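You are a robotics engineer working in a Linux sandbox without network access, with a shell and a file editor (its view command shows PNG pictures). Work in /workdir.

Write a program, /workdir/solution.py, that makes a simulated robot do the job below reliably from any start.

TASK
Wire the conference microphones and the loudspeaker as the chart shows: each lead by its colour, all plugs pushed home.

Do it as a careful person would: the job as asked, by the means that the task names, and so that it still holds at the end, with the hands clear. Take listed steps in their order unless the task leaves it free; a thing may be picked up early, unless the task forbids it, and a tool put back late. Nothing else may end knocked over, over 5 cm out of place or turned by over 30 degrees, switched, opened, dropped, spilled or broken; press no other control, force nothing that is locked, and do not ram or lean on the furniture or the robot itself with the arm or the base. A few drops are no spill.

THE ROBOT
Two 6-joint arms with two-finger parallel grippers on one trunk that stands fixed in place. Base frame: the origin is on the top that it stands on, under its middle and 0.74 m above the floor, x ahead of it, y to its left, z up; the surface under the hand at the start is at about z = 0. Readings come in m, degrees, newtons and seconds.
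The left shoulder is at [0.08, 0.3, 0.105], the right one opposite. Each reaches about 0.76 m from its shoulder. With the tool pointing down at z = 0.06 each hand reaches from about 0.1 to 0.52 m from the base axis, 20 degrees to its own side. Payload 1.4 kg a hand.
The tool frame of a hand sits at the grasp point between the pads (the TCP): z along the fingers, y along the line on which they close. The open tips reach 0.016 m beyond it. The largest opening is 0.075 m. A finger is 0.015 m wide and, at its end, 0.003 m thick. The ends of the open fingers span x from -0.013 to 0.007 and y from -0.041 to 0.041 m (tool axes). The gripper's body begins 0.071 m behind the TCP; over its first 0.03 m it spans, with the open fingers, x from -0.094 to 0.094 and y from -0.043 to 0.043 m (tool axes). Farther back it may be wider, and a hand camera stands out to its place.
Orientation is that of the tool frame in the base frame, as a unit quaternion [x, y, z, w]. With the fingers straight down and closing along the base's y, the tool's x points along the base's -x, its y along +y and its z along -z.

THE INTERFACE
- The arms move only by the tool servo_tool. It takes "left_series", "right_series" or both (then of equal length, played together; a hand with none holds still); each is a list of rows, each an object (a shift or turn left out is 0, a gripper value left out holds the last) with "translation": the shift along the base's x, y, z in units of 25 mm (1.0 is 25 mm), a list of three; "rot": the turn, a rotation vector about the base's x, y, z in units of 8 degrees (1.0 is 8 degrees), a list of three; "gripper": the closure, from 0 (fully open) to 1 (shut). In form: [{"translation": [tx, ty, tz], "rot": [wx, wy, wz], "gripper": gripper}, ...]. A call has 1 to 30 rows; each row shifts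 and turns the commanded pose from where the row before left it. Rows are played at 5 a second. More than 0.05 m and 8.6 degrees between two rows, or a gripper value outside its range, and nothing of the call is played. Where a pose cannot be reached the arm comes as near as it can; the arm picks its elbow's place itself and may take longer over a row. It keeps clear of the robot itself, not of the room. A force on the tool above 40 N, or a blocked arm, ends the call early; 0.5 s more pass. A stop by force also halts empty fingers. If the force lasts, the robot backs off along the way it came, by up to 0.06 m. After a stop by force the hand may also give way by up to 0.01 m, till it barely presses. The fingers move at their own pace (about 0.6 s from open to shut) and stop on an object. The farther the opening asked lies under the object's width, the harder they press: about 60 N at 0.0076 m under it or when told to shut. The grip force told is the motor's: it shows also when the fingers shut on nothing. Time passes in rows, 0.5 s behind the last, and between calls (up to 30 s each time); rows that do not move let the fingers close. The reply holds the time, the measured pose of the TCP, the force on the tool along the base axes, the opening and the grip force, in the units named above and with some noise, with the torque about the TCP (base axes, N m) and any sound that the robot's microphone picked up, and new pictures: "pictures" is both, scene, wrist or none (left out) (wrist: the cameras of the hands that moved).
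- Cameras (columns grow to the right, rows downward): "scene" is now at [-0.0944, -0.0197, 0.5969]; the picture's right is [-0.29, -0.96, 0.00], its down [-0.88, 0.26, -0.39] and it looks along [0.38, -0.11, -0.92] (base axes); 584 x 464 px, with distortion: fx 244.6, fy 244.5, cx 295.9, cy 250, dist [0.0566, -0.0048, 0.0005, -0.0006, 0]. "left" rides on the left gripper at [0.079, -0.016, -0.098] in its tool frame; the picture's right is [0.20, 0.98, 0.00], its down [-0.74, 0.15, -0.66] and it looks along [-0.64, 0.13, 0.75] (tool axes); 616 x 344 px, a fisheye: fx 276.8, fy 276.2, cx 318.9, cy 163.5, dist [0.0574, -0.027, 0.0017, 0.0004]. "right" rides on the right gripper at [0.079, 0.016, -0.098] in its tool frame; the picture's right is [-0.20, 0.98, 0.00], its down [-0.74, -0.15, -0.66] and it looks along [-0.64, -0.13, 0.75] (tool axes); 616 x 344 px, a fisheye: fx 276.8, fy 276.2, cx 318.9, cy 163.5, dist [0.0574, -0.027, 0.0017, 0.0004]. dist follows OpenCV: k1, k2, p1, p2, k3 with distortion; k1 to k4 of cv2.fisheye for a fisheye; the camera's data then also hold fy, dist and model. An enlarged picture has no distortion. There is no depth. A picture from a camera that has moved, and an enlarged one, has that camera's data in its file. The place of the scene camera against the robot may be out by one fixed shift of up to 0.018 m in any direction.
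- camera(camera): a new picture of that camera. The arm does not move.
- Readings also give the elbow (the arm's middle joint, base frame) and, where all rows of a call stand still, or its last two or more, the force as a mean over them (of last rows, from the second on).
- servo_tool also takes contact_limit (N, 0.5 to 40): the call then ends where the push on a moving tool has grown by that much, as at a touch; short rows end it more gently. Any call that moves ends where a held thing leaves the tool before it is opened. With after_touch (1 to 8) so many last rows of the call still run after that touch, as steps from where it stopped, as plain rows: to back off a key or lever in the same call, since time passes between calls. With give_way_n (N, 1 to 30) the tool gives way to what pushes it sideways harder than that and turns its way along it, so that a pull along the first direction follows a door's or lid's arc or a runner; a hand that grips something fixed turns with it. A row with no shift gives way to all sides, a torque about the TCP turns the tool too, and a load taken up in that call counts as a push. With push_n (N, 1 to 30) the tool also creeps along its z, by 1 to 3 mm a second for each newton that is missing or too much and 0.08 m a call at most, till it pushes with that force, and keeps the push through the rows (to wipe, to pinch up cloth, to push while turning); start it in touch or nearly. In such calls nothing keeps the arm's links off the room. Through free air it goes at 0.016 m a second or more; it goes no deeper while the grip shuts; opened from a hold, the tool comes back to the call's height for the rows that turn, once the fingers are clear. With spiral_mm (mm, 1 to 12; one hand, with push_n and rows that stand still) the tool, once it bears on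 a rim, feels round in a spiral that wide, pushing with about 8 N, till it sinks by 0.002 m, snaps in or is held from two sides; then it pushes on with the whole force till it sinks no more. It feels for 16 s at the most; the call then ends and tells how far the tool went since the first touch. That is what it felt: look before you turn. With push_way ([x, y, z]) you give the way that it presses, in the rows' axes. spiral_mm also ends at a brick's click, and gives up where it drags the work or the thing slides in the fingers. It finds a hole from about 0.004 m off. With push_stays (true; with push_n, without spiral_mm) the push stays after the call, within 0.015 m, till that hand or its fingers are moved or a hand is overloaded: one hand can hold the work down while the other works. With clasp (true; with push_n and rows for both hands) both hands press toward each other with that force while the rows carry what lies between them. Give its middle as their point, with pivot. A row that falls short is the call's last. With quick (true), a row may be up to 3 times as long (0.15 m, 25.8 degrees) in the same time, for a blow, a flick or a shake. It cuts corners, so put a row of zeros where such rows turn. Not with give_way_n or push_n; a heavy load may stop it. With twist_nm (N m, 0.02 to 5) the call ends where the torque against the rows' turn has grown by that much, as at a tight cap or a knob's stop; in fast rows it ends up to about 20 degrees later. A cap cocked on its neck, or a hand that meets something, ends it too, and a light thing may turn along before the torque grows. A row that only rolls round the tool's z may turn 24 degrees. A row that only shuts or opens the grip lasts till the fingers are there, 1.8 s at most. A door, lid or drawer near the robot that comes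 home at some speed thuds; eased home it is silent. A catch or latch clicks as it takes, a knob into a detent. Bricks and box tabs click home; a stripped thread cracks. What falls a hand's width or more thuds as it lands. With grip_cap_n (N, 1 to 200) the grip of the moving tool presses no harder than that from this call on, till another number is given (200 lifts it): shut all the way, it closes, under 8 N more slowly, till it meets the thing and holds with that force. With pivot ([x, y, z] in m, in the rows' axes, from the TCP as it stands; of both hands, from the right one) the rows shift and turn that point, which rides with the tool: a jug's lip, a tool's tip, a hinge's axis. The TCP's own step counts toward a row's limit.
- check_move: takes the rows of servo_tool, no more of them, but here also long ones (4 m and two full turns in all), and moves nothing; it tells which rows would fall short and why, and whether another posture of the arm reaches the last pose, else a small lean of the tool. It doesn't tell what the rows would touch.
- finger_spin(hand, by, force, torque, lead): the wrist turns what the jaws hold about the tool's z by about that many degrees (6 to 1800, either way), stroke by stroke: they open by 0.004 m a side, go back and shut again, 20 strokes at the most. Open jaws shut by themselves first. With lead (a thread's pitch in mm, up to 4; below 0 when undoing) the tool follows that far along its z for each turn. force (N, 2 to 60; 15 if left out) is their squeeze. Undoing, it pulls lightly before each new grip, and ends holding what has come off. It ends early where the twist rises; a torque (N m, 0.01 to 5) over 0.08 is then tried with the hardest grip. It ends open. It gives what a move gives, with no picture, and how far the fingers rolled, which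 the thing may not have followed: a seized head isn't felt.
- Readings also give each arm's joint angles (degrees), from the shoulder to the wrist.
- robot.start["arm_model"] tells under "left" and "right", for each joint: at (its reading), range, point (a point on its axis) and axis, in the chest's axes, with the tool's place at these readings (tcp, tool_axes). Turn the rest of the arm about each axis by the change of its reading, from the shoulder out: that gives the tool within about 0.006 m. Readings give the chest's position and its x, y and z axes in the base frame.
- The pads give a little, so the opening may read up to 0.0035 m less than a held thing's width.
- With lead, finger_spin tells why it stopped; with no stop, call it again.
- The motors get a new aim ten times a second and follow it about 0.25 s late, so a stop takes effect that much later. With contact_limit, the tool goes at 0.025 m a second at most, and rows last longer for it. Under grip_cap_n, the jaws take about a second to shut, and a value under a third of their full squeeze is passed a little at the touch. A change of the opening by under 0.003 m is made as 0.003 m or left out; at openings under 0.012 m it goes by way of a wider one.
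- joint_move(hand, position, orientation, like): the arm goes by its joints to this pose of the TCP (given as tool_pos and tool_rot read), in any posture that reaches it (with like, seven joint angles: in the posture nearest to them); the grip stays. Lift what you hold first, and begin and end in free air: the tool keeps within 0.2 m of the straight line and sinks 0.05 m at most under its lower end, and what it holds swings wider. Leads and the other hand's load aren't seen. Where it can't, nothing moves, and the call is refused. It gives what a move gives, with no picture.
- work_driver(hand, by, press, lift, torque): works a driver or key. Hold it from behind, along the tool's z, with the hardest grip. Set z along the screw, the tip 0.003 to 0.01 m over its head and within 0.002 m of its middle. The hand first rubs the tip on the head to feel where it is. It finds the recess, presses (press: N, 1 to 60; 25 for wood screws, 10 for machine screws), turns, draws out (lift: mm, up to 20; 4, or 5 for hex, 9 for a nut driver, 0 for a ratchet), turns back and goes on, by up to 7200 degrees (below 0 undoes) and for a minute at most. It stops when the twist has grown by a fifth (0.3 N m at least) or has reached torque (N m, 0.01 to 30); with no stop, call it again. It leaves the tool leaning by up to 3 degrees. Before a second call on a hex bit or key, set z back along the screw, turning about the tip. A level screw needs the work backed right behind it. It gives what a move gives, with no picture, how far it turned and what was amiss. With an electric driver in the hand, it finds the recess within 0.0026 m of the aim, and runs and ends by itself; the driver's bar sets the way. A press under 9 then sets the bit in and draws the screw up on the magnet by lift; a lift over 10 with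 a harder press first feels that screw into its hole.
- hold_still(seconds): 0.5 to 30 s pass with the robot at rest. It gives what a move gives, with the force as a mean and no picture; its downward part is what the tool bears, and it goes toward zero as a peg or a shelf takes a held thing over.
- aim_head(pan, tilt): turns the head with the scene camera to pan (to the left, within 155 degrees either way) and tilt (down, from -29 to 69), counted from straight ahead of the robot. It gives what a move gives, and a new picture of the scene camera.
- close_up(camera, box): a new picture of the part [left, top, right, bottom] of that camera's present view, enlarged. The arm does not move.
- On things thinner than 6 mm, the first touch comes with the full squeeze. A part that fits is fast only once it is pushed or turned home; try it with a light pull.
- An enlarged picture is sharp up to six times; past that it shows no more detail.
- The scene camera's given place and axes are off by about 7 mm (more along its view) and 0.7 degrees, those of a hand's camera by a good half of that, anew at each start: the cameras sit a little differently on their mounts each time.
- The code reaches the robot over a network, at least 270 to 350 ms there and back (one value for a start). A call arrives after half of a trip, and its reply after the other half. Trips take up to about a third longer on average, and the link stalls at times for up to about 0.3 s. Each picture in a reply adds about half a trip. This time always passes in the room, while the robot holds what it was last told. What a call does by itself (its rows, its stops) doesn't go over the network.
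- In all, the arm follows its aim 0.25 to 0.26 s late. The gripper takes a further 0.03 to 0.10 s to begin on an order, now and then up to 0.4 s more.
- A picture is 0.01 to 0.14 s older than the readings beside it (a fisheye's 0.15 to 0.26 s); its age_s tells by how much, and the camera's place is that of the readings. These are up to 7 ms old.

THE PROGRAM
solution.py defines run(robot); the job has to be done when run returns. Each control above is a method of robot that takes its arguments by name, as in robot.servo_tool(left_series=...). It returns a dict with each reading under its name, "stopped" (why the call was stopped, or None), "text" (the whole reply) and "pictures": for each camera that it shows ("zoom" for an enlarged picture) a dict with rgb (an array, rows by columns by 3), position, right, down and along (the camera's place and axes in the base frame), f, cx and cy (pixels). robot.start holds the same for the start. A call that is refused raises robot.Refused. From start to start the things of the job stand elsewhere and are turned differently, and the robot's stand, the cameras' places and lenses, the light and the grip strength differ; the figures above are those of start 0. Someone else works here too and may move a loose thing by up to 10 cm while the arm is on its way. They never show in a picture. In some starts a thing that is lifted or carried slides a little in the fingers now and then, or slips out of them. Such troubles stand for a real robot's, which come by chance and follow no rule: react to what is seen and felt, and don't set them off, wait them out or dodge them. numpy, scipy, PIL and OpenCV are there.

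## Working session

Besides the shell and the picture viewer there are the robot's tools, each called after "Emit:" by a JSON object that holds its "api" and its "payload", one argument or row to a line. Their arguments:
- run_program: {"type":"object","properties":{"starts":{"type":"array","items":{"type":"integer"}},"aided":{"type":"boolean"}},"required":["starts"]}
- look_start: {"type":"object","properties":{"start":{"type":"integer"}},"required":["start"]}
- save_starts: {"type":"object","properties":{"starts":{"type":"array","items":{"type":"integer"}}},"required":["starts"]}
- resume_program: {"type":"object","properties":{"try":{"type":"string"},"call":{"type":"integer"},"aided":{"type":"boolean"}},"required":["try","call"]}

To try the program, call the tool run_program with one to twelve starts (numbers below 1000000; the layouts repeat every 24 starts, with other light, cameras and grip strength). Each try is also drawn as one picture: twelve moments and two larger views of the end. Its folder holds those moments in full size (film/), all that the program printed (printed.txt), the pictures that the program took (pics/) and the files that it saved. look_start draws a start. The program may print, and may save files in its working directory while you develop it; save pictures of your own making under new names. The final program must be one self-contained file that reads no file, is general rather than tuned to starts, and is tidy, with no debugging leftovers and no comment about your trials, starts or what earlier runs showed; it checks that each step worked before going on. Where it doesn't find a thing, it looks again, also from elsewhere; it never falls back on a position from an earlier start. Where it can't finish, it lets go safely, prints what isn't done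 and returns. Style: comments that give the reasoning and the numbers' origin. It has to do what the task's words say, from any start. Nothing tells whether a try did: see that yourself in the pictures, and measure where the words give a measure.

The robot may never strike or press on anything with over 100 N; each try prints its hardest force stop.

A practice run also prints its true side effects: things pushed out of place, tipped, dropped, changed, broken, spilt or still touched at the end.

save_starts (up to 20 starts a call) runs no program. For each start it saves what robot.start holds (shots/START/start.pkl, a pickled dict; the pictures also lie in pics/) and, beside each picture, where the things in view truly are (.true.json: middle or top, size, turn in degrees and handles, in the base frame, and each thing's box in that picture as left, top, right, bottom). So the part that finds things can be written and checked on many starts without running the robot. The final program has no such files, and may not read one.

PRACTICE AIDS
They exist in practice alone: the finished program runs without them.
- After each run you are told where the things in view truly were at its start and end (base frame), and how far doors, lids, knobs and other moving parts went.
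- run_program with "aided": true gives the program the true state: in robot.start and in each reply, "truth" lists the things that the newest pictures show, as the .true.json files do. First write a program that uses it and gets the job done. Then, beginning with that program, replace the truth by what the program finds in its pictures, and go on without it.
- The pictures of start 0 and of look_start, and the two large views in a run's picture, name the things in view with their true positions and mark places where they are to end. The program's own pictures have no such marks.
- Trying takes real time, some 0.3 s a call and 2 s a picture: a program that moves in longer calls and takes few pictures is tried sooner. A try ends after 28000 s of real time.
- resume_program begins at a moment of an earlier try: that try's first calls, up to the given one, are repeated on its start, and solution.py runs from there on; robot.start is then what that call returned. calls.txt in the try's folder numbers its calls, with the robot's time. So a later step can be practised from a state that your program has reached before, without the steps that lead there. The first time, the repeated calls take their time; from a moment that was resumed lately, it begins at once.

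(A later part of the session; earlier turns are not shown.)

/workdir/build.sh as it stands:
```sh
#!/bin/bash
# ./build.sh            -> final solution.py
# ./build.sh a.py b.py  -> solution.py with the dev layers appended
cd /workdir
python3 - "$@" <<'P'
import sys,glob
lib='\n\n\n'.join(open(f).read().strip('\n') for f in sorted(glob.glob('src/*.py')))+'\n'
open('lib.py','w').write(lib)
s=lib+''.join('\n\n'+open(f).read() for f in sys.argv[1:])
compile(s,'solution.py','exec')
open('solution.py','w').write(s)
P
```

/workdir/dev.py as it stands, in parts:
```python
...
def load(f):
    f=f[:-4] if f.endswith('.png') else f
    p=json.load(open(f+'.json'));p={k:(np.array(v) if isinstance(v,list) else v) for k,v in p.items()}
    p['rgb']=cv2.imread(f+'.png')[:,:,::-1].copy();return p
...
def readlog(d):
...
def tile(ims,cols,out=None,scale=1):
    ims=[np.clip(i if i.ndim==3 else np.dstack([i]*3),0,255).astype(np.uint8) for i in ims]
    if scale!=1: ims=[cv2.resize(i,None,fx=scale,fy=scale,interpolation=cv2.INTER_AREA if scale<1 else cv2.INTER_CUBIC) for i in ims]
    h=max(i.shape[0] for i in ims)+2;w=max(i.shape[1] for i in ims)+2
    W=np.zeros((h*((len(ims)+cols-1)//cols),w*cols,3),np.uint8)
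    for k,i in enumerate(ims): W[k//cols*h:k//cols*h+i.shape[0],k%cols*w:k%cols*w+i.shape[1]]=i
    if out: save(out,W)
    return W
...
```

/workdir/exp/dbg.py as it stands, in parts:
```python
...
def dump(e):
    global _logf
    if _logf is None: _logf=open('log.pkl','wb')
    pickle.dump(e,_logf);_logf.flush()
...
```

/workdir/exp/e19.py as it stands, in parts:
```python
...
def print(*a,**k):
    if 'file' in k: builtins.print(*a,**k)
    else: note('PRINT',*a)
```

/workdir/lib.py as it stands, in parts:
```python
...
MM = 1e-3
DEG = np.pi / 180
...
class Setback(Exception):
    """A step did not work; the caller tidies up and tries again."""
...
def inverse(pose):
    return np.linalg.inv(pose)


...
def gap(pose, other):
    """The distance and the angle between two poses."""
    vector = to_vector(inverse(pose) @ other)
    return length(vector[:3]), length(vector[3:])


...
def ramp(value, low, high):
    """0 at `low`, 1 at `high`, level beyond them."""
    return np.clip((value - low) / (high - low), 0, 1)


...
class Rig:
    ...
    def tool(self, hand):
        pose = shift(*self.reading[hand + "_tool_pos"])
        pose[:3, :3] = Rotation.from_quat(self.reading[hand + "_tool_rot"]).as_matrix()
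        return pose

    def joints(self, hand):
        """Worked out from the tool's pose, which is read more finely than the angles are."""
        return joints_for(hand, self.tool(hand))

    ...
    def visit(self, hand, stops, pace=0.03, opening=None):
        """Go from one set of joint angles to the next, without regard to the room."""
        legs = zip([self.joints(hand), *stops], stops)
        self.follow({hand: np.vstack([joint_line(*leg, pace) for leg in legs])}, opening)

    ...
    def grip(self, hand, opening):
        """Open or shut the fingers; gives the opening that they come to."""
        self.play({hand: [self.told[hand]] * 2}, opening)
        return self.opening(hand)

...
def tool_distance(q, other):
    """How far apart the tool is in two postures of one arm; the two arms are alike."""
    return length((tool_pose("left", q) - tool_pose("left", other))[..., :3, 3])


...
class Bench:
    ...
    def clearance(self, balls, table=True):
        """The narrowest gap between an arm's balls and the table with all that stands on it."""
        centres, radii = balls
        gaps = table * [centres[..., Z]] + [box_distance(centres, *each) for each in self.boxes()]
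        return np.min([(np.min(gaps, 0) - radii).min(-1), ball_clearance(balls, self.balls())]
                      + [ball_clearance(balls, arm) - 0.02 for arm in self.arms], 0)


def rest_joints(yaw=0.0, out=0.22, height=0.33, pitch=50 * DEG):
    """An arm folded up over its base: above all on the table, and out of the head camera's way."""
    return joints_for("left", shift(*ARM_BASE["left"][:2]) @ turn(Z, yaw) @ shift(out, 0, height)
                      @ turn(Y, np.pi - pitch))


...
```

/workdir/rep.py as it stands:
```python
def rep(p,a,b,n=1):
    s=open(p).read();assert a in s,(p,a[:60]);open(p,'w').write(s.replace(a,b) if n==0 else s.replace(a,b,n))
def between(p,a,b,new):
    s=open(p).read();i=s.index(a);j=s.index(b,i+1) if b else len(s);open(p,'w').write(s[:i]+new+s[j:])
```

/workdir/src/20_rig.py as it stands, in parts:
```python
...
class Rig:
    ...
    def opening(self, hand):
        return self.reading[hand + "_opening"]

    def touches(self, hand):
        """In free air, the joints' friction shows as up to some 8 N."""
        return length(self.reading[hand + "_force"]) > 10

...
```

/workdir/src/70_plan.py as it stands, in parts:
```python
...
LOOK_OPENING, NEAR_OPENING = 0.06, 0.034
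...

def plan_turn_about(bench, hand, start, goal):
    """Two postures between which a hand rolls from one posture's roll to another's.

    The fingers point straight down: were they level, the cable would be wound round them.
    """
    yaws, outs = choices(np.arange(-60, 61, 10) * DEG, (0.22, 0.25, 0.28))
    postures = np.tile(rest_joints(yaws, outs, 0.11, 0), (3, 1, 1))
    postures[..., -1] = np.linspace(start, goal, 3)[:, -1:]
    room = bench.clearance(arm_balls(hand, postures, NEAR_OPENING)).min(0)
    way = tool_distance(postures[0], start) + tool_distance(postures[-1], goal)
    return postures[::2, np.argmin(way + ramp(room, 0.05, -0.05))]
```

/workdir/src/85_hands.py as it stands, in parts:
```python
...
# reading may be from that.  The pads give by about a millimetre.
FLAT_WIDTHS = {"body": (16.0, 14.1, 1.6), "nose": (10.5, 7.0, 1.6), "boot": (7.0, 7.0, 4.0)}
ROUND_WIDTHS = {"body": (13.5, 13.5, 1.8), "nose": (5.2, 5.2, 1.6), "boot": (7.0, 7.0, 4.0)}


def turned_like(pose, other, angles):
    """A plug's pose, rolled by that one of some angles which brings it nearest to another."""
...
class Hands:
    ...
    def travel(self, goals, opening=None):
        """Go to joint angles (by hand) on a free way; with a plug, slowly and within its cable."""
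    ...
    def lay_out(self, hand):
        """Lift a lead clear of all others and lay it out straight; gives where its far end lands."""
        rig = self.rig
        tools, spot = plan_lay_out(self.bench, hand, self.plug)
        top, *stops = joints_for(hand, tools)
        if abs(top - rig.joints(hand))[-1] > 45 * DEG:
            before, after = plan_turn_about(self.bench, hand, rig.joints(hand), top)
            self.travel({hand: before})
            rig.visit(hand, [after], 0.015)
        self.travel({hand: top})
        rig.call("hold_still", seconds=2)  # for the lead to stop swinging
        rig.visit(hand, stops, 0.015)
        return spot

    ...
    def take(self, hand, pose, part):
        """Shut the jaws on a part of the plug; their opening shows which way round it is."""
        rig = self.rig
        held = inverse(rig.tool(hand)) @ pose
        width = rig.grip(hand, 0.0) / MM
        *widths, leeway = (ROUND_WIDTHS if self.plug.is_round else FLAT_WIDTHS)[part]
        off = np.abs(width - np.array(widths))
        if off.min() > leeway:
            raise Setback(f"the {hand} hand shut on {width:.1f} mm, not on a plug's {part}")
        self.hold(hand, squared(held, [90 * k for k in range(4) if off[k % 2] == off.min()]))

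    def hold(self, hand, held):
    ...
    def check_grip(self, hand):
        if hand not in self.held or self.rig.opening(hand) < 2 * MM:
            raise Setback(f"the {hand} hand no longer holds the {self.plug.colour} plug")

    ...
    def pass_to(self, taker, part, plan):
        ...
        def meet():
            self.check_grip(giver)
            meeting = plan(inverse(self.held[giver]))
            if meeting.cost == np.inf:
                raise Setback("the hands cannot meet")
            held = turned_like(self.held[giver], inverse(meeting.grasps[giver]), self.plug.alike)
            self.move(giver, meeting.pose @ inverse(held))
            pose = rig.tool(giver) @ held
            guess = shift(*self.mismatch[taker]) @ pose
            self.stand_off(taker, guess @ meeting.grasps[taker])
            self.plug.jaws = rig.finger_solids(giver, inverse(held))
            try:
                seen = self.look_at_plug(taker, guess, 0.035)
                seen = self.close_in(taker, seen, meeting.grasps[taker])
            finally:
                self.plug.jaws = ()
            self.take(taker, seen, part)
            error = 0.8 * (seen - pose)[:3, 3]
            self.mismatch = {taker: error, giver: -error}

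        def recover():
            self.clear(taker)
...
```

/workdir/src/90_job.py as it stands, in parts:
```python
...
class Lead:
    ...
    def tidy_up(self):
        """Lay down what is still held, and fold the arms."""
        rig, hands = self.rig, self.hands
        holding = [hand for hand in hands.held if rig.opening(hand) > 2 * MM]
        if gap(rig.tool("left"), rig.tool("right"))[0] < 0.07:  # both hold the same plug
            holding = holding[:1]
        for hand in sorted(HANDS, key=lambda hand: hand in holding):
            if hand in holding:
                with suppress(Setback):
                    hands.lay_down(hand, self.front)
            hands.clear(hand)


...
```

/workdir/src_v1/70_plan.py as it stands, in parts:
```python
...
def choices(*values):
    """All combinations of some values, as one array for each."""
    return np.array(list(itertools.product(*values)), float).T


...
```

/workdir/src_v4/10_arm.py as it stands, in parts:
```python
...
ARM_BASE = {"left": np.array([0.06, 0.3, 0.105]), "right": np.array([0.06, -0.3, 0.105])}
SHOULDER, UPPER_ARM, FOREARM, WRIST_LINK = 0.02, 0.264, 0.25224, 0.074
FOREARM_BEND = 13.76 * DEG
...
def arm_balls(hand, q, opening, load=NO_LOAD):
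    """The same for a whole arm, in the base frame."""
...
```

```bash
cd /workdir && cat src/40_fit.py
```

```text
# ------------------------------------------------------------------------------------------------
# Finding a known shape's pose by laying its outline on the edges in a picture
# ------------------------------------------------------------------------------------------------

@dataclass
class Fit:
    pose: np.ndarray
    support: float  # the share of the visible outline that lies on a fitting edge; less if little shows

    def merit(self, guess):
        """Chance fits are many, so the further one is from the guess, the better it has to be."""
        return self.support - 2 * gap(self.pose, guess)[0]


def hidden(view, points, solids):
    """Which points lie behind one of some convex solids, each given by its corners."""
    result = np.zeros(len(points), bool)
    for corners in solids:
        faces = ConvexHull(corners).equations
        at_eye = faces[:, :3] @ view.eye + faces[:, 3]
        change = (points - view.eye) @ faces[:, :3].T
        crossing = -at_eye / np.where(change == 0, 1e-12, change)
        enters = np.where(change < 0, crossing, 0).max(1)
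        leaves = np.where(change >= 0, crossing, 1).min(1)
        result |= enters < leaves
    return result


def within(pixels, corners):
    """Which pixels lie inside a convex polygon."""
    across = (np.roll(corners, -1, axis=0) - corners)[:, ::-1] * [1, -1]
    sides = pixels @ across.T - (corners * across).sum(1)
    return (sides >= 0).all(1) | (sides <= 0).all(1)


def along_loop(view, pose, loop, spacing=0.8 * MM):
    """Evenly spaced points round a convex loop, and their outward directions in the picture."""
    loop = np.vstack([loop, loop[:1]])
    pixels = view.pixels(place(pose, loop))
    sides = np.diff(pixels, axis=0)
    ends = np.r_[0, np.cumsum(length(sides))]
    marks = np.arange(0.1, ends[-1], max(spacing * view.scale(pose[:3, 3]), 1.5))
    side = np.searchsorted(ends, marks) - 1
    normals = sides[side, ::-1] * [1, -1] / length(sides[side])[:, None]
    normals *= np.sign(((pixels[side] - pixels.mean(0)) * normals).sum())
    return np.column_stack([np.interp(marks, ends, column) for column in loop.T]), normals


def find_edges(view, shape, pixels, normals, painted, reach, side):
    """The best edge across each outline point, up to `reach` pixels off, and its worth (0 to 1).

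    Where a shape is `painted`, its `contrast` rates whether the colours `side` pixels to each side
    suit it.  Bare metal mirrors the room, so there any edge will do.  So does paint that is seen at
    a glancing angle, which is why an edge of the wrong colours still counts for something.
    """
    steps = np.arange(-reach - side - 1, reach + side + 2)
    across = pixels[:, None] + steps[:, None] * normals[:, None]
    along = normals[:, None, ::-1] * [1, -1]
    colours = np.mean([sample(view.rgb, across + k * along) for k in (-1.5, 0, 1.5)], 0)
    # The root gives edges in the shade their due; on that scale, grain has slopes under 1.5.
    slope = length(ndimage.gaussian_filter1d(20 * np.sqrt(colours + 5), 1.0, axis=1, order=1))
    colours = ndimage.gaussian_filter1d(colours, 0.8, axis=1)
    suits = shape.contrast(colours[:, :-2 * side], colours[:, 2 * side:])
    worth = np.where(painted[:, None], 0.3 + 0.7 * suits, 1)
    steps, slope = steps[side:-side], slope[:, side:-side]
    peaks = slope >= ndimage.maximum_filter1d(slope, 3, axis=1)
    merit = peaks * np.sqrt(slope) * worth * (1 - 0.4 * (steps / reach) ** 2)
    best, each = merit[:, 1:-1].argmax(1) + 1, np.arange(len(pixels))
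    before, at, after = (slope[each, best + k] for k in (-1, 0, 1))
    fraction = np.clip((after - before) / np.maximum(4 * at - 2 * before - 2 * after, 0.1), -1, 1)
    return (pixels + (steps[best] + fraction)[:, None] * normals,
            (worth * peaks)[each, best] * ramp(at, 1.5, 4))


def fit_outline(view, shape, guess, doubt, reach, covers=(), expected=None, axes=np.eye(4)):
    """Move a shape from `guess` until its outline lies on edges, sought up to `reach` metres off.

    `doubt` says how far (three shifts in mm and three turns in degrees, along `axes`) the pose may
    be from what is `expected`; it settles what the picture leaves open.  `covers` are solids that
    may hide parts of the outline.
    """
    expected = guess if expected is None else expected
    leeway = np.kron(np.eye(2), axes[:3, :3].T @ expected[:3, :3])
    leeway /= (np.array(doubt) * np.repeat([MM, DEG], 3))[:, None]
    prior = leeway.T @ leeway
    vector = to_vector(inverse(expected) @ guess)
    scale = view.scale(guess[:3, 3])
    close = max(1.0, 0.15 * MM * scale)  # in pixels: how well the shapes are known
    side = max(3, int(MM * scale))  # clear of an edge's blur and of its rounded rim
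    for span in np.geomspace(max(reach * scale, 3 * close), 3 * close, 6):
        pose = expected @ from_vector(vector)
        points, normals, painted = shape.outline(view, pose)
        pixels = view.pixels(place(pose, points))
        seen = view.shows(pixels) & ~hidden(view, place(pose, points), covers)
        if np.sum(seen & painted) < 20:
            return Fit(guess, 0.0)
        points, normals, painted = points[seen], normals[seen], painted[seen]
        edges, worth = find_edges(view, shape, pixels[seen], normals, painted, int(span), side)
        worth[~painted] *= worth[painted].mean()  # metal alone does not tell whose plug it is

        def misses(trial):
            pixels = view.pixels(place(expected @ from_vector(trial), points))
            return ((pixels - edges) * normals).sum(1)

        for _ in range(3):  # Gauss-Newton, with stray edges weighed down
            miss = misses(vector)
            slopes = np.column_stack([misses(vector + step) - miss for step in 1e-5 * np.eye(6)])
            slopes /= 1e-5
            scatter = span / 3
            weights = worth / (scatter ** 2 + miss ** 2) * (np.abs(miss) < span)
            vector = vector - np.linalg.solve((slopes.T * weights) @ slopes + prior,
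                                              (slopes.T * weights) @ miss + prior @ vector)
    on_edge = worth / (1 + (misses(vector) / (1.5 * close)) ** 2)
    support = np.average(on_edge, weights=1 + painted) * ramp(seen.mean(), 0, 0.5)
    return Fit(expected @ from_vector(vector), support)


def locate(view, shape, guesses, doubt, reach, covers=(), axes=np.eye(4)):
    """The best fit of a shape that is turned like one of the guesses and within `reach` of it.

    Each guess's outline is slid over the picture; the few places where the colours on its two
    sides suit best are then fitted.
    """
    step = 1.5 * MM
    scale = view.scale(guesses[0][:3, 3])
    soft = cv2.GaussianBlur(view.rgb, (0, 0), 0.3 * step * scale)
    steps = np.arange(-round(reach / step), round(reach / step) + 1) * step
    slides = grid(steps, steps, 0)
    starts = []
    for guess in guesses:
        points, normals, painted = shape.outline(view, guess)
        if painted.sum() < 20:
            continue
        points, normals = points[painted][::2], normals[painted][::2]
        pixels = view.pixels(place(guess, points)) + scale * slides[..., None, :2]
        inside, outside = (sample(soft, pixels + way * step * scale * normals) for way in (-1, 1))
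        merit = (shape.contrast(inside, outside) * view.shows(pixels)).mean(-1)
        peaks = (merit == ndimage.maximum_filter(merit, 5)) & (merit > 0.1)
        starts += [(value, guess, slide) for value, slide in zip(merit[peaks], slides[peaks])]
    tries = 5 + len(guesses) // 20
    fits = [fit_outline(view, shape, shift(*view.pose[:3, :3] @ slide) @ guess, doubt, 2 * step,
                        covers, guess, axes)
            for _, guess, slide in sorted(starts, key=lambda start: -start[0])[:tries]]
    fits.append(fit_outline(view, shape, guesses[0], doubt, 2 * step, covers, axes=axes))
    return max(fits, key=lambda fit: fit.merit(guesses[0]))


def guesses_round(view, pose, depths, swings=(0,)):
    """A pose, also nearer and further (mm), and swung about the line of sight (degrees)."""
    middle = pose[:3, 3]
    ray = (middle - view.eye) / length(middle - view.eye)
    return np.array([from_vector(np.r_[middle + ray * depth * MM, ray * swing * DEG])
                     @ shift(*-middle) @ pose for depth in depths for swing in swings])


# ------------------------------------------------------------------------------------------------
# The plugs.  A plug's frame sits in the middle of its body: x toward the nose, y across its wide
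# face.  The sizes (mm) were measured in enlarged pictures and with the gripper.
# ------------------------------------------------------------------------------------------------

def block(back, front, width, height, rounding=0.0):
    """The corners of a box with rounded edges, in metres."""
    half = np.array([front - back, width, height]) / 2
    bulge = np.array([v for v in itertools.product(range(3), repeat=3) if 2 in v], float)
    corner = np.unique(half - rounding + rounding * bulge / length(bulge)[:, None], axis=0)
    signs = np.array(list(itertools.product((-1, 1), repeat=3)))
    return ((signs[:, None] * corner).reshape(-1, 3) + [(front + back) / 2, 0, 0]) * MM


def turned_part(*rings):
    """The corners of a round part, from its (x, radius) pairs, in metres."""
    angles = np.linspace(0, 2 * np.pi, 24, endpoint=False)
    return np.array([(x, r * np.cos(a), r * np.sin(a)) for x, r in rings for a in angles]) * MM


def tint(rgb, colour):
    """How strongly a pixel has a colour, whatever the light's strength: about 1 on a lead.

    The grey room comes to 0.25 under the strongest colour casts, and a plug's face that is seen
    at a glancing angle fades to 0.5.
    """
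    r, g, b = np.moveaxis(rgb / (rgb.sum(-1, keepdims=True) + 15), -1, 0)
    if colour == "red":
        return (r - g) / 0.48
    if colour == "blue":
        return (b - r) / 0.4
    if colour == "yellow":
        return (np.minimum(r, g) - b) / 0.33
    return 1 - ramp(np.ptp([r, g, b], axis=0), 0.12, 0.2)


PLUG_FACE, PLUG_TAIL, PLUG_RADIUS = 14.5 * MM, -24.4 * MM, 7.5 * MM  # the same on all plugs


class Plug:
    """The shape of a lead's plugs: a round jack on the white lead, flat ones on the others."""

    def __init__(self, colour, jaws=()):
        self.colour = colour
        self.jaws = jaws  # the fingers that hold it, as solids in its frame
        self.is_round = colour == "white"
        if self.is_round:
            self.body = turned_part((-14.5, 6.0), (-12.5, 7.5), (14.5, 7.5))
            self.nose = turned_part((14.5, 3.1), (42.2, 3.1), (43.7, 1.6))
        else:
            self.body = block(-14.5, 14.5, 17, 15, 2.15)
            self.nose = np.vstack([block(14.5, 25.3, 11.75, 8), block(25.3, 27.5, 11.15, 3.6)])
        self.boot = turned_part((-24.4, 3.2), (-14.5, 5.0))
        self.corners = np.vstack([self.body, self.boot, self.nose])
        self.tip = self.nose[:, X].max()
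        self.alike = np.arange(0, 360, 10 if self.is_round else 180)  # rolls that change nothing

    def turns(self, yaws, dips, rolls):
        """All combinations of some angles (degrees); a round plug looks the same at any roll."""
        yaw, dip, roll = choices(yaws, dips, [0] if self.is_round else rolls) * DEG
        return turn(Z, yaw) @ turn(Y, dip) @ turn(X, roll)

    def outline(self, view, pose):
        """Points on the outlines of body, boot and nose, their normals, and which are painted."""
        def in_sight(points, *solids):
            return ~hidden(view, place(pose, points), [place(pose, s) for s in (*self.jaws, *solids)])

        parts = [self.body, self.boot, self.nose]
        hulls = [cv2.convexHull(np.float32(view.pixels(place(pose, part))), returnPoints=False)
                 for part in parts]
        loops = [part[hull[:, 0]] for part, hull in zip(parts, hulls)]
        eye = place(inverse(pose), view.eye)
        nose_on = eye[X] > PLUG_FACE
        pieces = []
        for part, loop in zip(parts, loops):
            points, normals = along_loop(view, pose, loop)
            outside = view.pixels(place(pose, points)) + 2 * normals
            free = in_sight(points) & (points[:, X] > PLUG_TAIL + 0.1 * MM)  # the cable goes on there
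            for other, other_loop in zip(parts, loops):
                # Where two parts overlap, only the step between metal and paint shows.
                if other is not part and (part if nose_on else other) is not self.nose:
                    free &= ~within(outside, view.pixels(place(pose, other_loop)))
            pieces.append((points[free], normals[free], np.full(free.sum(), part is not self.nose)))
        if self.is_round and nose_on:  # a white face in the shade shows best against its own side
            points, normals = along_loop(view, pose, self.body[self.body[:, X] > 0])
            free = (np.sum(((eye - points) * points)[:, Y:], 1) > 0) & in_sight(points, self.nose)
            pieces.append((points[free], -normals[free], free[free]))
        return tuple(np.concatenate(piece) for piece in zip(*pieces))

    def contrast(self, inside, outside):
        own, beyond = tint(inside, self.colour), tint(outside, self.colour)
        if not self.is_round:
            return ramp(own, 0.25, 0.5) * (1 - ramp(beyond / np.maximum(own, 0.25), 0.35, 0.75))
        # White is told by being lighter than its background, though its shaded side may be darker.
        step = np.log((inside.sum(-1) + 9) / (outside.sum(-1) + 9))
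        return own * np.max([1 - beyond, ramp(step, 0, 0.25), 0.5 * ramp(-step, 0, 0.15)], 0)


def lead_mask(view, colour, scale):
    """The pixels that have a lead's colour; `scale` is the view's pixels to the metre."""
    rgb = cv2.GaussianBlur(view.rgb, (0, 0), 1.0)
    mask = tint(rgb, colour) > 0.5
    if colour == "white":  # a white lead is some 1.5 times as light as the table round it
        light = rgb.mean(-1).astype(np.uint8)
        mask &= light > 1.2 * cv2.medianBlur(light, min(int(0.04 * scale), 120) * 2 + 1)
    return mask


def plug_spots(view, colour, scale):
    """The pixels at the middles of patches of a lead's colour that are too thick for its cable."""
    mask = ndimage.binary_closing(lead_mask(view, colour, scale),  # bridges glints on the edges
                                  iterations=int(1.5 * MM * scale) + 1)
    depth = ndimage.distance_transform_edt(mask)
    labels, count = ndimage.label(depth > 4 * MM * scale)
    spots = [ndimage.center_of_mass(depth ** 2, labels, label)[::-1]
             for label in range(1, count + 1) if np.sum(labels == label) < (0.04 * scale) ** 2]
    return [spot for spot in np.reshape(spots, (-1, 2)) if view.shows(spot, 0.025 * scale)]


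def fit_loose_plug(view, plug, pixel, level):
    """The pose of a plug that is seen at a pixel and rests on a level.

    Mostly it lies flat.  A cable that rises from it lifts its tail, and a twisted one rolls it.
    """
    def best_fit(dips, rolls, doubt):
        poses = plug.turns(range(0, 360, 15), dips, rolls)
        heights = level - place(poses, plug.corners)[..., Z].min(1)
        poses[:, :3, 3] = view.at_height(pixel, heights[:, None])
        return locate(view, plug, poses, doubt, 4.5 * MM)

    flat = best_fit([0], [0], (20, 20, 1, 3, 3, 15))
    if not 0.3 < flat.support < (0.72 if plug.is_round else 0.88):  # white never fits as well
        return flat
    return clearly_better(flat, best_fit((5, 25, 50, 80), (0, -30, 30), (20, 20, 1, 10, 10, 15)))


def clearly_better(likely, other):
    """Of two fits the likely one, unless the other is better by more than chance makes it."""
    return other if other.merit(likely.pose) > likely.support + 0.06 else likely


def seek_plug(view, plug, guess, covers, reach, enough):
    """A plug's pose close to a guess; the search widens until the support is `enough`."""
    doubt = (20, 20, 20, 5, 5, 5)
    guesses = guesses_round(view, guess, (0, -18, 18), (0, -10, 10))
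    fit = locate(view, plug, guesses if reach > 0.02 else guesses[:1], doubt, reach, covers)
    if fit.support < (0.7 if reach > 0.02 else 0.5):
        guesses = guesses_round(view, guess, range(-40, 41, 20), (0, -15, 15))
        fit = clearly_better(fit, locate(view, plug, guesses, doubt, 1.7 * reach, covers))
    turns = plug.turns((0, -18, 18), (0, -10, 10, -22, 22, -40, 40), (0, -30, 30))
    for _ in range(3):
        if fit.support >= enough:
            break
        guesses = (guesses_round(view, fit.pose, (0, -18, 18))[:, None] @ turns).reshape(-1, 4, 4)
        turned = locate(view, plug, guesses, (20, 20, 20, 15, 15, 15), 0.009, covers)
        if clearly_better(fit, turned) is fit:
            break
        fit = turned
    return fit
```

```bash
cd /workdir && cp -r src src_v5 && cat > p.py <<'EOF'
from rep import *
between('src/70_plan.py','def plan_turn_about',None,'''def plan_turn_about(bench, hand, start, goal):
    """The postures by which a hand with a plug gets from one posture's roll to another's.

    It rolls with the fingers straight down, and then sways them away from the cable.  Otherwise
    they would scoop the cable up as they lean forward, and it would stay hooked over them.
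    """
    yaws, outs = choices(np.arange(-60, 61, 10) * DEG, (0.22, 0.25, 0.28))
    postures = np.tile(rest_joints(yaws, outs, 0.11, 0), (4, 1, 1))
    postures[..., ROLL] = np.interp(range(4), (0, 2), (start[ROLL], goal[ROLL]))[:, None]
    postures[-1, :, SWAY] = -np.sign(goal[ROLL]) * 50 * DEG
    room = bench.clearance(arm_balls(hand, postures, NEAR_OPENING)).min(0)
    way = tool_distance(postures[0], start) + tool_distance(postures[-1], goal)
    return postures[:, np.argmin(way + ramp(room, 0.05, -0.05))]
''')
rep('src/85_hands.py','''        if abs(top - rig.joints(hand))[-1] > 45 * DEG:
            before, after = plan_turn_about(self.bench, hand, rig.joints(hand), top)
            self.travel({hand: before})
            rig.visit(hand, [after], 0.015)
''','''        upright, *turning = plan_turn_about(self.bench, hand, rig.joints(hand), top)
        self.travel({hand: upright})
        rig.visit(hand, turning, 0.02)
''')
rep('src/10_arm.py','''SHOULDER, UPPER_ARM''','''SWAY, ROLL = 4, 5
SHOULDER, UPPER_ARM''')
rep('src/85_hands.py','''        """Shut the jaws on a part of the plug; their opening shows which way round it is."""
        rig = self.rig
        held = inverse(rig.tool(hand)) @ pose
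        width = rig.grip(hand, 0.0) / MM
        *widths, leeway = (ROUND_WIDTHS if self.plug.is_round else FLAT_WIDTHS)[part]
''','''        """Shut the jaws on a part of the plug; their opening shows which way round it is.

        They are told to shut no further than gives their full squeeze.  Should the plug's body slip
        out, they do not crush the cable that follows it.
        """
        rig = self.rig
        held = inverse(rig.tool(hand)) @ pose
        *widths, leeway = (ROUND_WIDTHS if self.plug.is_round else FLAT_WIDTHS)[part]
        width = rig.grip(hand, max(min(widths) * MM - FULL_SQUEEZE, 0)) / MM
''')
EOF
python3 p.py; cat > t52.py <<'EOF'
import sys
from dev import *
for e in readlog('runs/'+sys.argv[1]):
    if 'r' in e and int(sys.argv[2])<=e['n']<=int(sys.argv[3]) and e['name']!='close_up': r=e['r'];print(e['n'],e['name'],*[(round(r[h+'_opening']*1e3,1),r[h+'_finger_force'],r[h+'_force']) for h in('left','right')],r['stopped'],r.get('heard'))
EOF
python3 t52.py 037_start143 166 178; ./nn.sh 037 143:160:178; python3 fits.py 037_start143 164 176
```

```text
166 servo_tool (33.9, 0.1, [-0.1, -2.1, 0.0]) (10.5, 54.9, [0.4, -0.8, 0.1]) None None
167 servo_tool (59.8, 0.2, [0.0, -0.4, -1.7]) (10.5, 54.9, [-0.2, 0.6, -0.3]) None None
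169 servo_tool (33.9, 0.4, [0.9, 2.4, -0.8]) (10.5, 55.1, [0.7, 1.1, 0.9]) None None
171 servo_tool (33.9, 0.4, [-2.6, 0.0, 0.4]) (10.5, 55.0, [0.7, 0.9, 0.3]) None None
173 servo_tool (33.9, 0.2, [0.1, 0.2, -0.7]) (10.5, 54.6, [1.0, -0.3, -0.1]) None None
175 servo_tool (15.7, 54.9, [-2.7, -2.6, -0.5]) (10.5, 55.2, [0.7, 1.6, 0.2]) None None
176 servo_tool (2.1, 55.1, [0.1, -0.4, 0.1]) (34.7, 1.1, [-1.9, 0.1, 0.9]) stopped in row 1 (left hand): the force on the tool passed its limit at 155 N (the readings are from after the stop); the commanded pose is now the measured one None
178 servo_tool (27.3, 0.0, [-0.9, -0.6, -0.3]) (34.3, 0.0, [-0.1, 0.3, 0.8]) stopped in row 1 (left hand): the force on the tool passed its limit at 170 N (the readings are from after the stop); the commanded pose is now the measured one None
== 143: [163] take right nose 10.5 [-0. 1.6 34.8] lean -90 [163] let_go left t=446 [165] pass_to left body t=450 [175] take left body 15.7 [0.8 -0.2 9.1] lean 125 [175] let_go right t=475 [176]  force on the tool passed its limit at 155 N (the read [176] SETBACK stopped in row 1 (left hand): the force on the [177] PRINT Setback with the yellow lead: stopped in row 1 ( [177] lay_down left t=476 [177] let_go left t=476 [178]  force on the tool passed its limit at 170 N (the read [178] RETRY tidy_up stopped in row 1 (left hand): the force  [178] let_go left t=481 
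```

View /workdir/v/a.png

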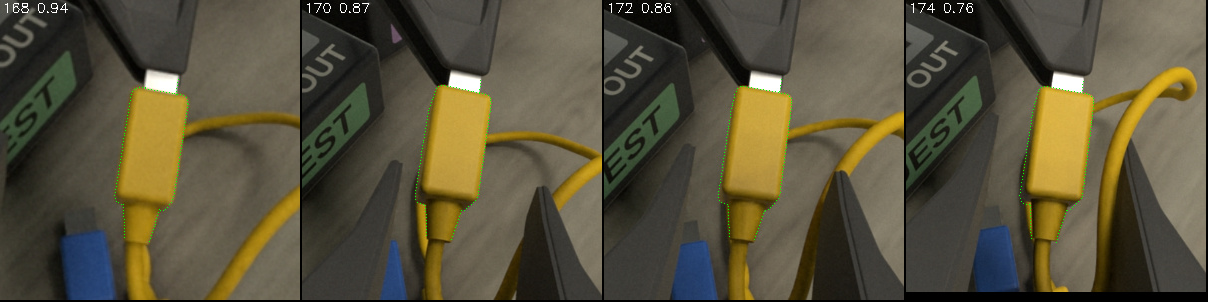

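```bash
cd /workdir && cat > t53.py <<'EOF'
import glob,re,collections
D=collections.defaultdict(list)
for f in glob.glob('runs/03[0-7]*/notes.txt'):
    c='?';how=''
    for l in open(f):
        t=l.split()
        if len(t)<2: continue
        if t[1]=='CONNECT': c='round' if t[2]=='white' else 'flat'
        if t[1] in('pick','pass_to'): how=t[1]
        if t[1]=='take': D[c,t[3],how].append(round(float(t[4])*2)/2)
for k in sorted(D): print(k,sorted(collections.Counter(D[k]).items()))
EOF
python3 t53.py; python3 - <<'EOF'
import sys;sys.path.insert(0,'/workdir')
from dev import *
for d in sorted(glob.glob('/workdir/runs/037*')):
    F=[e['r'][h+'_finger_force'] for e in readlog(d) if 'r' in e for h in('left','right')]
    F=np.array(F);print(d[-3:],np.median(F[F>10]),np.sum((F>3)&(F<30)),end=' | ')
EOF
```

```text
('flat', 'body', 'pass_to') [(14.0, 139), (14.5, 6), (15.5, 1), (16.0, 11), (18.0, 2)]
('flat', 'body', 'pick') [(12.5, 3), (13.0, 15), (13.5, 18), (14.0, 13), (14.5, 1), (15.5, 1), (16.0, 101), (16.5, 7), (19.0, 1), (19.5, 1), (20.0, 2)]
('flat', 'nose', 'pass_to') [(6.5, 1), (7.0, 4), (10.0, 7), (10.5, 107), (11.0, 1), (24.0, 1)]
('flat', 'nose', 'pick') [(6.5, 3), (7.0, 11), (10.0, 2), (10.5, 28), (11.0, 2), (15.5, 1)]
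('round', 'body', 'pass_to') [(12.5, 2), (13.0, 13), (13.5, 12)]
('round', 'body', 'pick') [(13.0, 5), (13.5, 13)]
('round', 'nose', 'pass_to') [(5.0, 15)]
('round', 'nose', 'pick') [(4.5, 8), (5.0, 5)]
120 60.0 0 | 121 59.0 0 | 122 60.0 0 | 123 55.0 0 | 125 59.0 0 | 127 58.0 0 | 128 50.0 1 | 129 56.0 0 | 131 59.0 0 | 135 54.0 0 | 140 50.0 0 | 143 51.6 0 | 
```

```bash
cd /workdir && cat > p.py <<'EOF'
from rep import *
rep('src/85_hands.py','''ROUND_WIDTHS = {"body": (13.5, 13.5, 1.8)''','''ROUND_WIDTHS = {"body": (13.2, 13.2, 1.3)''')
rep('src/85_hands.py','''"boot": (7.0, 7.0, 4.0)}


def turned_like''','''"boot": (7.0, 7.0, 4.0)}
FULL_SQUEEZE = 7.6 * MM  # the jaws press hardest when told to shut this far beyond what they hold


def turned_like''')
rep('src/85_hands.py','''        if hand not in self.held or self.rig.opening(hand) < 2 * MM:''','''        if hand not in self.held or not self.rig.grips(hand):''')
rep('src/85_hands.py','''            self.take(taker, seen, part)
''','''            self.take(taker, seen, part)
            # A grip on the nose leaves no doubt which way round the body is, and thus how wide.
            if part == "body" and gap(rig.tool(taker) @ self.held[taker], seen)[1] > 45 * DEG:
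                raise Setback(f"the cable has got between the {taker} hand's jaws")
''')
rep('src/20_rig.py','''    def touches(self''','''    def grips(self, hand):
        """Whether the jaws squeeze something other than each other."""
        return self.reading[hand + "_finger_force"] > 15 and self.opening(hand) > 2 * MM

    def touches(self''')
rep('src/90_job.py','''if rig.opening(hand) > 2 * MM]''','''if rig.grips(hand)]''')
EOF
python3 p.py; ./nn.sh 037 120:196:262; python3 t52.py 037_start120 196 262 | cut -c1-130 | awk 'NR%1==0' | grep -v "None None$"; python3 - <<'EOF'
import sys;sys.path.insert(0,'/workdir')
from dev import *
for e in readlog('/workdir/runs/037_start120'):
    if 'r' in e and 210<=e['n']<=260 and e['name']=='servo_tool':
        r=e['r'];print(e['n'],*[(np.array(r[h+'_tool_pos'])*1e3).round(0).tolist()+[round(float(np.linalg.norm(r[h+'_force'])))] for h in('left','right')])
EOF
```

```text
== 120: [196] take left nose 10.4 [-24.8 -2.1 27.3] lean -150 [197] travel_together 14 rows [198] run t=446 [199] tip [-55.1 -8.1 34.2] axis [-1.6 -4.2] [202] tip [2.1 3.4 3.1] axis [2.6 -0.1] [204] tip [4.8 -1.9 1.1] axis [3.8 -0.6] [206] tip [4.6 -0.8 3.7] axis [4.2 -0.2] [208] tip [10.1 1.5 0.7] axis [9.5 1. ] [210] tip [-0.6 0.6 -1.8] axis [-0.8 -0.1] [214] tip [-3.7 -0.7 6.4] axis [-1.6 -0.3] [214] NOT HOME ('CHAIR', 'OUT') t=477 [217] tip [3.3 -1.1 9.9] axis [1.8 -0.1] [219] tip [7.2 0.2 6.4] axis [2.8 -0.3] [221] tip [12.6 1. 0.6] axis [6. 0.1] [223] tip [-0.4 0.6 -2.1] axis [-0.1 0.2] [225] EXTRA None {'heard': 'snap'} p20:68.2 [226] HOME ('CHAIR', 'OUT') t=503 [226] let_go right t=503 [229] pass_to right body t=510 [237] take right body 14.0 [-1. -2. 9.7] lean 129 [237] let_go left t=530 [240] run t=540 [243] tip [-55.6 -36.4 40.3] axis [-1.5 -2.5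] [246] tip [8.8 -0.8 11.2] axis [4.2 -0.5] [248] tip [6.4 -0.2 -0.2] axis [8.8 -0.7] [250] tip [-0.7 0.3 -3.6] axis [-1.6 0.1] [252] EXTRA None {'heard': 'snap'} p20:66.4 [253] HOME ('GUEST', 'IN') t=574 [253] let_go right t=574 [260] REVIEW CHAIR 8 mm 4 deg set() [262] CONNECT white t=583 
225 servo_tool (10.4, 60.1, [0.0, -0.5, -0.5]) (14.0, 56.0, [-4.2, 0.8, 13.2]) None snap
252 servo_tool (34.6, 0.0, [-0.4, 1.3, -1.3]) (14.0, 60.1, [-2.5, -2.2, 14.7]) None snap
211 [282.0, -16.0, 97.0, 1] [430.0, -129.0, 85.0, 4]
212 [283.0, -17.0, 98.0, 1] [428.0, -131.0, 94.0, 5]
213 [283.0, -17.0, 98.0, 0] [427.0, -130.0, 94.0, 2]
215 [283.0, -17.0, 98.0, 1] [424.0, -128.0, 100.0, 1]
216 [284.0, -18.0, 99.0, 0] [432.0, -131.0, 97.0, 1]
218 [284.0, -18.0, 99.0, 1] [435.0, -130.0, 94.0, 1]
220 [284.0, -18.0, 99.0, 1] [437.0, -128.0, 87.0, 9]
222 [284.0, -18.0, 99.0, 1] [428.0, -129.0, 83.0, 3]
224 [284.0, -18.0, 99.0, 1] [428.0, -127.0, 77.0, 12]
225 [284.0, -18.0, 99.0, 1] [427.0, -130.0, 68.0, 14]
226 [284.0, -18.0, 99.0, 1] [430.0, -129.0, 74.0, 2]
227 [284.0, -18.0, 99.0, 1] [430.0, -129.0, 74.0, 1]
228 [284.0, -18.0, 99.0, 1] [389.0, -135.0, 114.0, 4]
229 [284.0, -19.0, 100.0, 1] [287.0, -297.0, 346.0, 2]
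230 [340.0, -138.0, 125.0, 0] [287.0, -297.0, 345.0, 2]
231 [340.0, -138.0, 125.0, 1] [328.0, -218.0, 180.0, 2]
233 [340.0, -138.0, 125.0, 0] [338.0, -198.0, 130.0, 3]
235 [340.0, -138.0, 125.0, 1] [341.0, -184.0, 121.0, 2]
237 [341.0, -138.0, 126.0, 1] [340.0, -183.0, 121.0, 1]
238 [341.0, -138.0, 125.0, 0] [341.0, -183.0, 121.0, 1]
239 [298.0, -97.0, 125.0, 2] [341.0, -183.0, 121.0, 1]
240 [281.0, 303.0, 337.0, 3] [341.0, -183.0, 121.0, 0]
241 [281.0, 303.0, 337.0, 1] [373.0, -242.0, 126.0, 4]
242 [281.0, 303.0, 337.0, 1] [373.0, -243.0, 125.0, 2]
244 [282.0, 303.0, 337.0, 1] [426.0, -250.0, 98.0, 2]
245 [282.0, 303.0, 337.0, 1] [432.0, -205.0, 97.0, 1]
247 [282.0, 302.0, 336.0, 2] [426.0, -205.0, 84.0, 12]
249 [282.0, 302.0, 336.0, 1] [426.0, -206.0, 79.0, 4]
251 [282.0, 302.0, 336.0, 2] [424.0, -204.0, 76.0, 9]
252 [282.0, 302.0, 336.0, 2] [423.0, -205.0, 66.0, 15]
253 [282.0, 302.0, 336.0, 1] [426.0, -205.0, 71.0, 4]
254 [282.0, 302.0, 336.0, 1] [427.0, -205.0, 71.0, 1]
255 [282.0, 302.0, 336.0, 1] [388.0, -208.0, 120.0, 1]
256 [280.0, 300.0, 336.0, 2] [388.0, -208.0, 119.0, 1]
257 [280.0, 300.0, 336.0, 3] [280.0, -301.0, 337.0, 1]
```

```bash
cd /workdir && ls runs/037_start120 | grep -v fit_ | tr '\n' ' '; cat pushes.py; python3 pushes.py 037 | cut -c1-150 | head -100
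```

```text
calls.txt ck115.pkl ck139.pkl ck198.pkl ck240.pkl ck262.pkl ck28.pkl ck325.pkl ck494.pkl ck555.pkl ck611.pkl ck633.pkl ck87.pkl end_634.jpg f film film.png log.pkl notes.txt pics printed.txt setback_479.jpg solution.py import sys,glob,re
from collections import defaultdict
R=defaultdict(list)
for d in sorted(glob.glob('/workdir/runs/'+sys.argv[1]+'*')):
    k=0
    for l in open(d+'/notes.txt'):
        if ' press ' in l: k+=1
        m=re.match(r"\[(\d+)\] (NOT )?HOME \('(\w+)', '(\w+)'",l)
        if m: R[m[3]+'.'+m[4]].append('%d'%k+('x(%s:%s)'%(d.split('start')[1],m[1]) if m[2] else ''));k=0
for k,v in R.items(): print(k,*v)
CHAIR.IN 1 1 1 1 1 1 1 0 1 1 1
CONTROL.MICS 1 1 1 1 1 1 1 1 1 1 1
CHAIR.OUT 0x(120:214) 1 1 1 1 1 1 1 1 2
GUEST.IN 1 1 0 1 1 1 1 1 2
CONTROL.SPEAKER 24x(120:364) 24x(120:400) 24x(120:440) 24x(120:478) 0x(120:569) 1 0x(121:313) 2 4 0x(123:444) 1 1 0x(127:378) 4 1 1 1 1
SPEAKER.IN 2 1 4 1 1 1 2 1 1 0
GUEST.OUT 1 1 1 1 2 1 1 1 0x(135:481) 4 2
CLERK.IN 1 1 1 1 1 1 1 1 1
```

```bash
cd /workdir && cat exp/e24.py; sed -n '222,228p' runs/037_start120/calls.txt | cut -c1-150; cat > exp/e25.py <<'EOF'
import pickle
def run(robot):
    L=[]
    with open('/workdir/runs/037_start120/log.pkl','rb') as f:
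        while True:
            try: L.append(pickle.load(f))
            except EOFError: break
    out=open('notes.txt','w')
    for e in L:
        if 'r' in e and 224<=e['n']<=257 and e['name']=='servo_tool':
            r=robot.servo_tool(**e['k'],pictures='scene')
            T=r.get('truth');T=T if isinstance(T,list) else sum(T.values(),[]) if all(isinstance(v,list) for v in T.values()) else T
            if e['n']==224: print(str(T)[:1500],file=out)
            try: print(e['n'],r.get('heard'),r['right_tool_pos'],[(t['name'],t.get('middle') or t.get('top'),t.get('turn')) for t in T if 'blue' in t['name'].lower() or 'chair' in t['name'].lower()],file=out)
            except Exception as x: print(e['n'],repr(x),file=out)
            pickle.dump(T,open('T%d.pkl'%e['n'],'wb'))
    out.close()
EOF
./build.sh exp/e25.py
```

```text
import pickle
RUN,N,M='037_start128',67,73
def run(robot):
    np.set_printoptions(precision=1,suppress=True,linewidth=200)
    L={}
    with open('/workdir/runs/%s/log.pkl'%RUN,'rb') as f:
        while True:
            e=pickle.load(f)
            if 'told' in e: L[e['n']]=e
            if e['n']>M: break
    e=L[N];w='left' if 'left_series' in L[M]['k'] else 'right';h=OTHER[w];s=1 if h=='right' else -1
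    rig=Rig.__new__(Rig);rig.robot=robot;rig.reading=e['r'];rig.told=e['told'];rig.cameras={};rig.snaps=0;rig.lag=dict.fromkeys(HANDS,JOINT_LAG)
    q=rest_joints(s*40*DEG,.3,.3,40*DEG);q[5]=0
    rig.visit(h,[rest_joints(s*62*DEG,.22,.25,45*DEG)],opening=.075)
    ims=[]
    def shot(): ims.append(np.array(robot.camera(camera=h)['pictures'][h]['rgb'])[:,140:480])
    shot()
    for n in range(N+1,M+1):
        e=L[n]
        if e['name']=='servo_tool':
            R=e['k'][w+'_series']
            for k in range(0,len(R),10):
                robot.servo_tool(**{w+'_series':R[k:k+10]});shot()
        elif e['name']=='hold_still': robot.hold_still(seconds=2);shot()
    while len(ims)%5: ims.append(0*ims[0])
    cv2.imwrite('side.png',np.vstack([np.hstack(ims[k:k+5]) for k in range(0,len(ims),5)])[:,:,::-1])
222 495.6 s servo_tool
223 495.9 s close_up
224 499.4 s servo_tool
225 501.0 s servo_tool
226 502.7 s servo_tool
227 504.2 s servo_tool
228 506.8 s servo_tool
```

Emit:
{"api": "resume_program", "payload": {
  "try": "037_start120",
  "call": 223,
  "aided": true
}}

```text
start 120: the program ran to its end; ended at 578 s after 27 calls; force stops 0; side effects: none; picture: runs/039_start120/film.png
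truly, at the start (base frame, m): white lead middle [0.245, 0.212, 0.003]; white plug middle [0.341, 0.229, 0.008], turned -102.0 degrees; white plug middle [0.327, 0.158, 0.008], turned -102.0 degrees; red lead middle [0.225, 0.022, 0.003]; red plug middle [0.322, 0.015, 0.008], turned -116.0 degrees; red plug middle [0.29, -0.05, 0.008], turned -116.0 degrees; blue lead middle [0.231, -0.159, 0.003]; blue plug middle [0.317, -0.114, 0.008], turned -85.0 degrees; blue plug middle [0.324, -0.186, 0.008], turned -85.0 degrees; yellow lead middle [0.261, -0.361, 0.003]; yellow plug middle [0.335, -0.299, 0.008], turned -72.0 degrees; yellow plug middle [0.357, -0.368, 0.008], turned -72.0 degrees; loudspeaker middle [0.501, 0.245, 0.076], turned -90.0 degrees; guest microphone middle [0.462, -0.241, 0.115], turned -88.0 degrees; clerk microphone middle [0.482, -0.395, 0.115], turned -80.0 degrees; control unit middle [0.455, 0.08, 0.021], turned -93.0 degrees
truly, at the end (base frame, m): white lead middle [0.248, 0.214, 0.003]; white plug middle [0.344, 0.23, 0.008], turned -105.0 degrees; white plug middle [0.329, 0.158, 0.008], turned -101.0 degrees; red lead middle [0.445, -0.055, 0.099]; red plug middle [0.423, 0.025, 0.055], turned 178.0 degrees; red plug middle [0.435, -0.071, 0.055], turned 3.0 degrees; blue lead middle [0.446, -0.179, 0.138]; blue plug middle [0.432, -0.208, 0.055], turned -178.0 degrees; blue plug middle [0.438, -0.14, 0.058], turned -177.0 degrees; yellow lead middle [0.261, -0.361, 0.003]; yellow plug middle [0.335, -0.299, 0.008], turned -72.0 degrees; yellow plug middle [0.357, -0.368, 0.008], turned -72.0 degrees; guest microphone middle [0.462, -0.241, 0.115], turned -88.0 degrees; loudspeaker middle [0.501, 0.245, 0.076], turned -90.0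 degrees; clerk microphone middle [0.482, -0.395, 0.115], turned -80.0 degrees; chair microphone middle [0.466, -0.104, 0.115], turned -87.0 degrees
```

```bash
cd /workdir && cut -c1-420 runs/039_start120/notes.txt | head -5; python3 - <<'EOF'
import pickle,glob
for f in sorted(glob.glob('/workdir/runs/039_start120/T*.pkl')):
    T=pickle.load(open(f,'rb'))
    print(f[-7:-4],[(t.get('middle') or t.get('middle_m'),t.get('turn') or t.get('turn_deg')) for t in T if any(k in str(t.values()) for k in('blue plug','chair micro'))])
EOF
```

```text
[{'name': 'white lead', 'centre': [0.248, 0.214, 0.003], 'corners': [[0.298, 0.164, 0.008], [0.312, 0.239, 0.008], [0.238, 0.28, 0.002], [0.213, 0.158, 0.002]], 'top_z': 0.008}, {'name': 'white plug', 'centre': [0.344, 0.23, 0.008], 'size': [0.015, 0.015, 0.069], 'yaw': -105.0, 'tilt': 90, 'foot_top_z': [0.0, 0.015]}, {'name': 'white plug', 'centre': [0.329, 0.158, 0.008], 'size': [0.015, 0.015, 0.069], 'yaw': -101.0
224 None [0.4275, -0.1271, 0.0765] [('blue lead', None, None), ('blue plug', None, None), ('blue plug', None, None), ('chair microphone', None, None)]
225 snap [0.4267, -0.1296, 0.0683] [('blue lead', None, None), ('blue plug', None, None), ('blue plug', None, None), ('chair microphone', None, None)]
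226 None [0.4303, -0.129, 0.0735] [('blue lead', None, None), ('blue plug', None, None), ('blue plug', None, None), ('chair microphone', None, None)]
227 None [0.4303, -0.1288, 0.0737] [('blue lead', None, None), ('blue plug', None, None), ('blue plug', None, None), ('chair microphone', None, None)]
224 [(None, None), (None, None), (None, None)]
225 [(None, None), (None, None), (None, None)]
226 [(None, None), (None, None), (None, None)]
227 [(None, None), (None, None), (None, None)]
228 [(None, None), (None, None), (None, None)]
229 [(None, None), (None, None), (None, None)]
230 [(None, None), (None, None), (None, None)]
231 [(None, None), (None, None), (None, None)]
233 [(None, None), (None, None), (None, None)]
235 [(None, None), (None, None), (None, None)]
237 [(None, None), (None, None), (None, None)]
238 [(None, None), (None, None), (None, None)]
239 [(None, None), (None, None), (None, None)]
240 [(None, None), (None, None), (None, None)]
241 [(None, None), (None, None), (None, None)]
242 [(None, None), (None, None), (None, None)]
244 [(None, None), (None, None), (None, None)]
245 [(None, None), (None, None), (None, None)]
247 [(None, None), (None, None), (None, None)]
249 [(None, None), (None, None), (None, None)]
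251 [(None, None), (None, None), (None, None)]
252 [(None, None), (None, None), (None, None)]
253 [(None, None), (None, None), (None, None)]
254 [(None, None), (None, None), (None, None)]
255 [(None, None), (None, None), (None, None)]
256 [(None, None), (None, None), (None, None)]
257 [(None, None), (None, None), (None, None)]
```

```bash
cd /workdir && python3 - <<'EOF'
import pickle,glob
for f in sorted(glob.glob('/workdir/runs/039_start120/T*.pkl')):
    n=int(f[-7:-4])
    if n not in (224,225,226,227,228,230,239,249,251,252,253,254,257): continue
    T=pickle.load(open(f,'rb'))
    print(n,[(t['name'][:5],t['centre'],t.get('yaw'),t.get('tilt')) for t in T if t['name'] in('blue plug','chair microphone') and t['centre'][0]>.4])
print([t for t in T if t['name']=='blue plug'][0])
EOF
```

```text
224 [('blue ', [0.434, -0.134, 0.06], -180.0, 1), ('chair', [0.463, -0.1, 0.115], -90.0, 0)]
225 [('blue ', [0.435, -0.134, 0.055], -180.0, 2), ('chair', [0.463, -0.1, 0.115], -90.0, 0)]
226 [('blue ', [0.435, -0.134, 0.055], -180.0, 2), ('chair', [0.463, -0.1, 0.115], -90.0, 0)]
227 [('blue ', [0.435, -0.134, 0.055], -180.0, 2), ('chair', [0.463, -0.1, 0.115], -90.0, 0)]
228 [('blue ', [0.435, -0.134, 0.055], -180.0, 2), ('chair', [0.463, -0.1, 0.115], -90.0, 0)]
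230 [('blue ', [0.438, -0.14, 0.058], -177.0, 5), ('chair', [0.466, -0.104, 0.115], -87.0, 0)]
239 [('blue ', [0.438, -0.14, 0.058], -177.0, 5), ('chair', [0.466, -0.104, 0.115], -87.0, 0)]
249 [('blue ', [0.432, -0.208, 0.065], -177.0, 1), ('blue ', [0.438, -0.14, 0.058], -177.0, 4), ('chair', [0.466, -0.104, 0.115], -87.0, 0)]
251 [('blue ', [0.431, -0.208, 0.061], -177.0, 1), ('blue ', [0.438, -0.14, 0.058], -177.0, 4), ('chair', [0.466, -0.104, 0.115], -87.0, 0)]
252 [('blue ', [0.432, -0.208, 0.055], -178.0, 0), ('blue ', [0.438, -0.14, 0.058], -177.0, 4), ('chair', [0.466, -0.104, 0.115], -87.0, 0)]
253 [('blue ', [0.432, -0.208, 0.055], -178.0, 0), ('blue ', [0.438, -0.14, 0.058], -177.0, 4), ('chair', [0.466, -0.104, 0.115], -87.0, 0)]
254 [('blue ', [0.432, -0.208, 0.055], -178.0, 0), ('blue ', [0.438, -0.14, 0.058], -177.0, 4), ('chair', [0.466, -0.104, 0.115], -87.0, 0)]
257 [('blue ', [0.432, -0.208, 0.055], -178.0, 0), ('blue ', [0.438, -0.14, 0.058], -177.0, 4), ('chair', [0.466, -0.104, 0.115], -87.0, 0)]
{'name': 'blue plug', 'centre': [0.432, -0.208, 0.055], 'size': [0.017, 0.015, 0.052], 'yaw': -178.0, 'tilt': 0, 'foot_top_z': [0.029, 0.081]}
```

```bash
cd /workdir && python3 - <<'EOF'
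import sys;sys.path.insert(0,'/workdir')
from dev import *
F=sorted(glob.glob('/workdir/runs/039_start120/pics/*scene.png'));print([os.path.basename(f) for f in F][:9])
ims=[cv2.resize(load(f)['rgb'][90:270,270:450],(400,400),interpolation=cv2.INTER_CUBIC) for f in F[:8]][2:8]
tile([np.clip(i*1.4,0,255) for i in ims],3,'/workdir/v/a.png')
EOF
```

```text
['265_scene.png', '266_scene.png', '267_scene.png', '268_scene.png', '269_scene.png', '270_scene.png', '271_scene.png', '272_scene.png', '273_scene.png']
```

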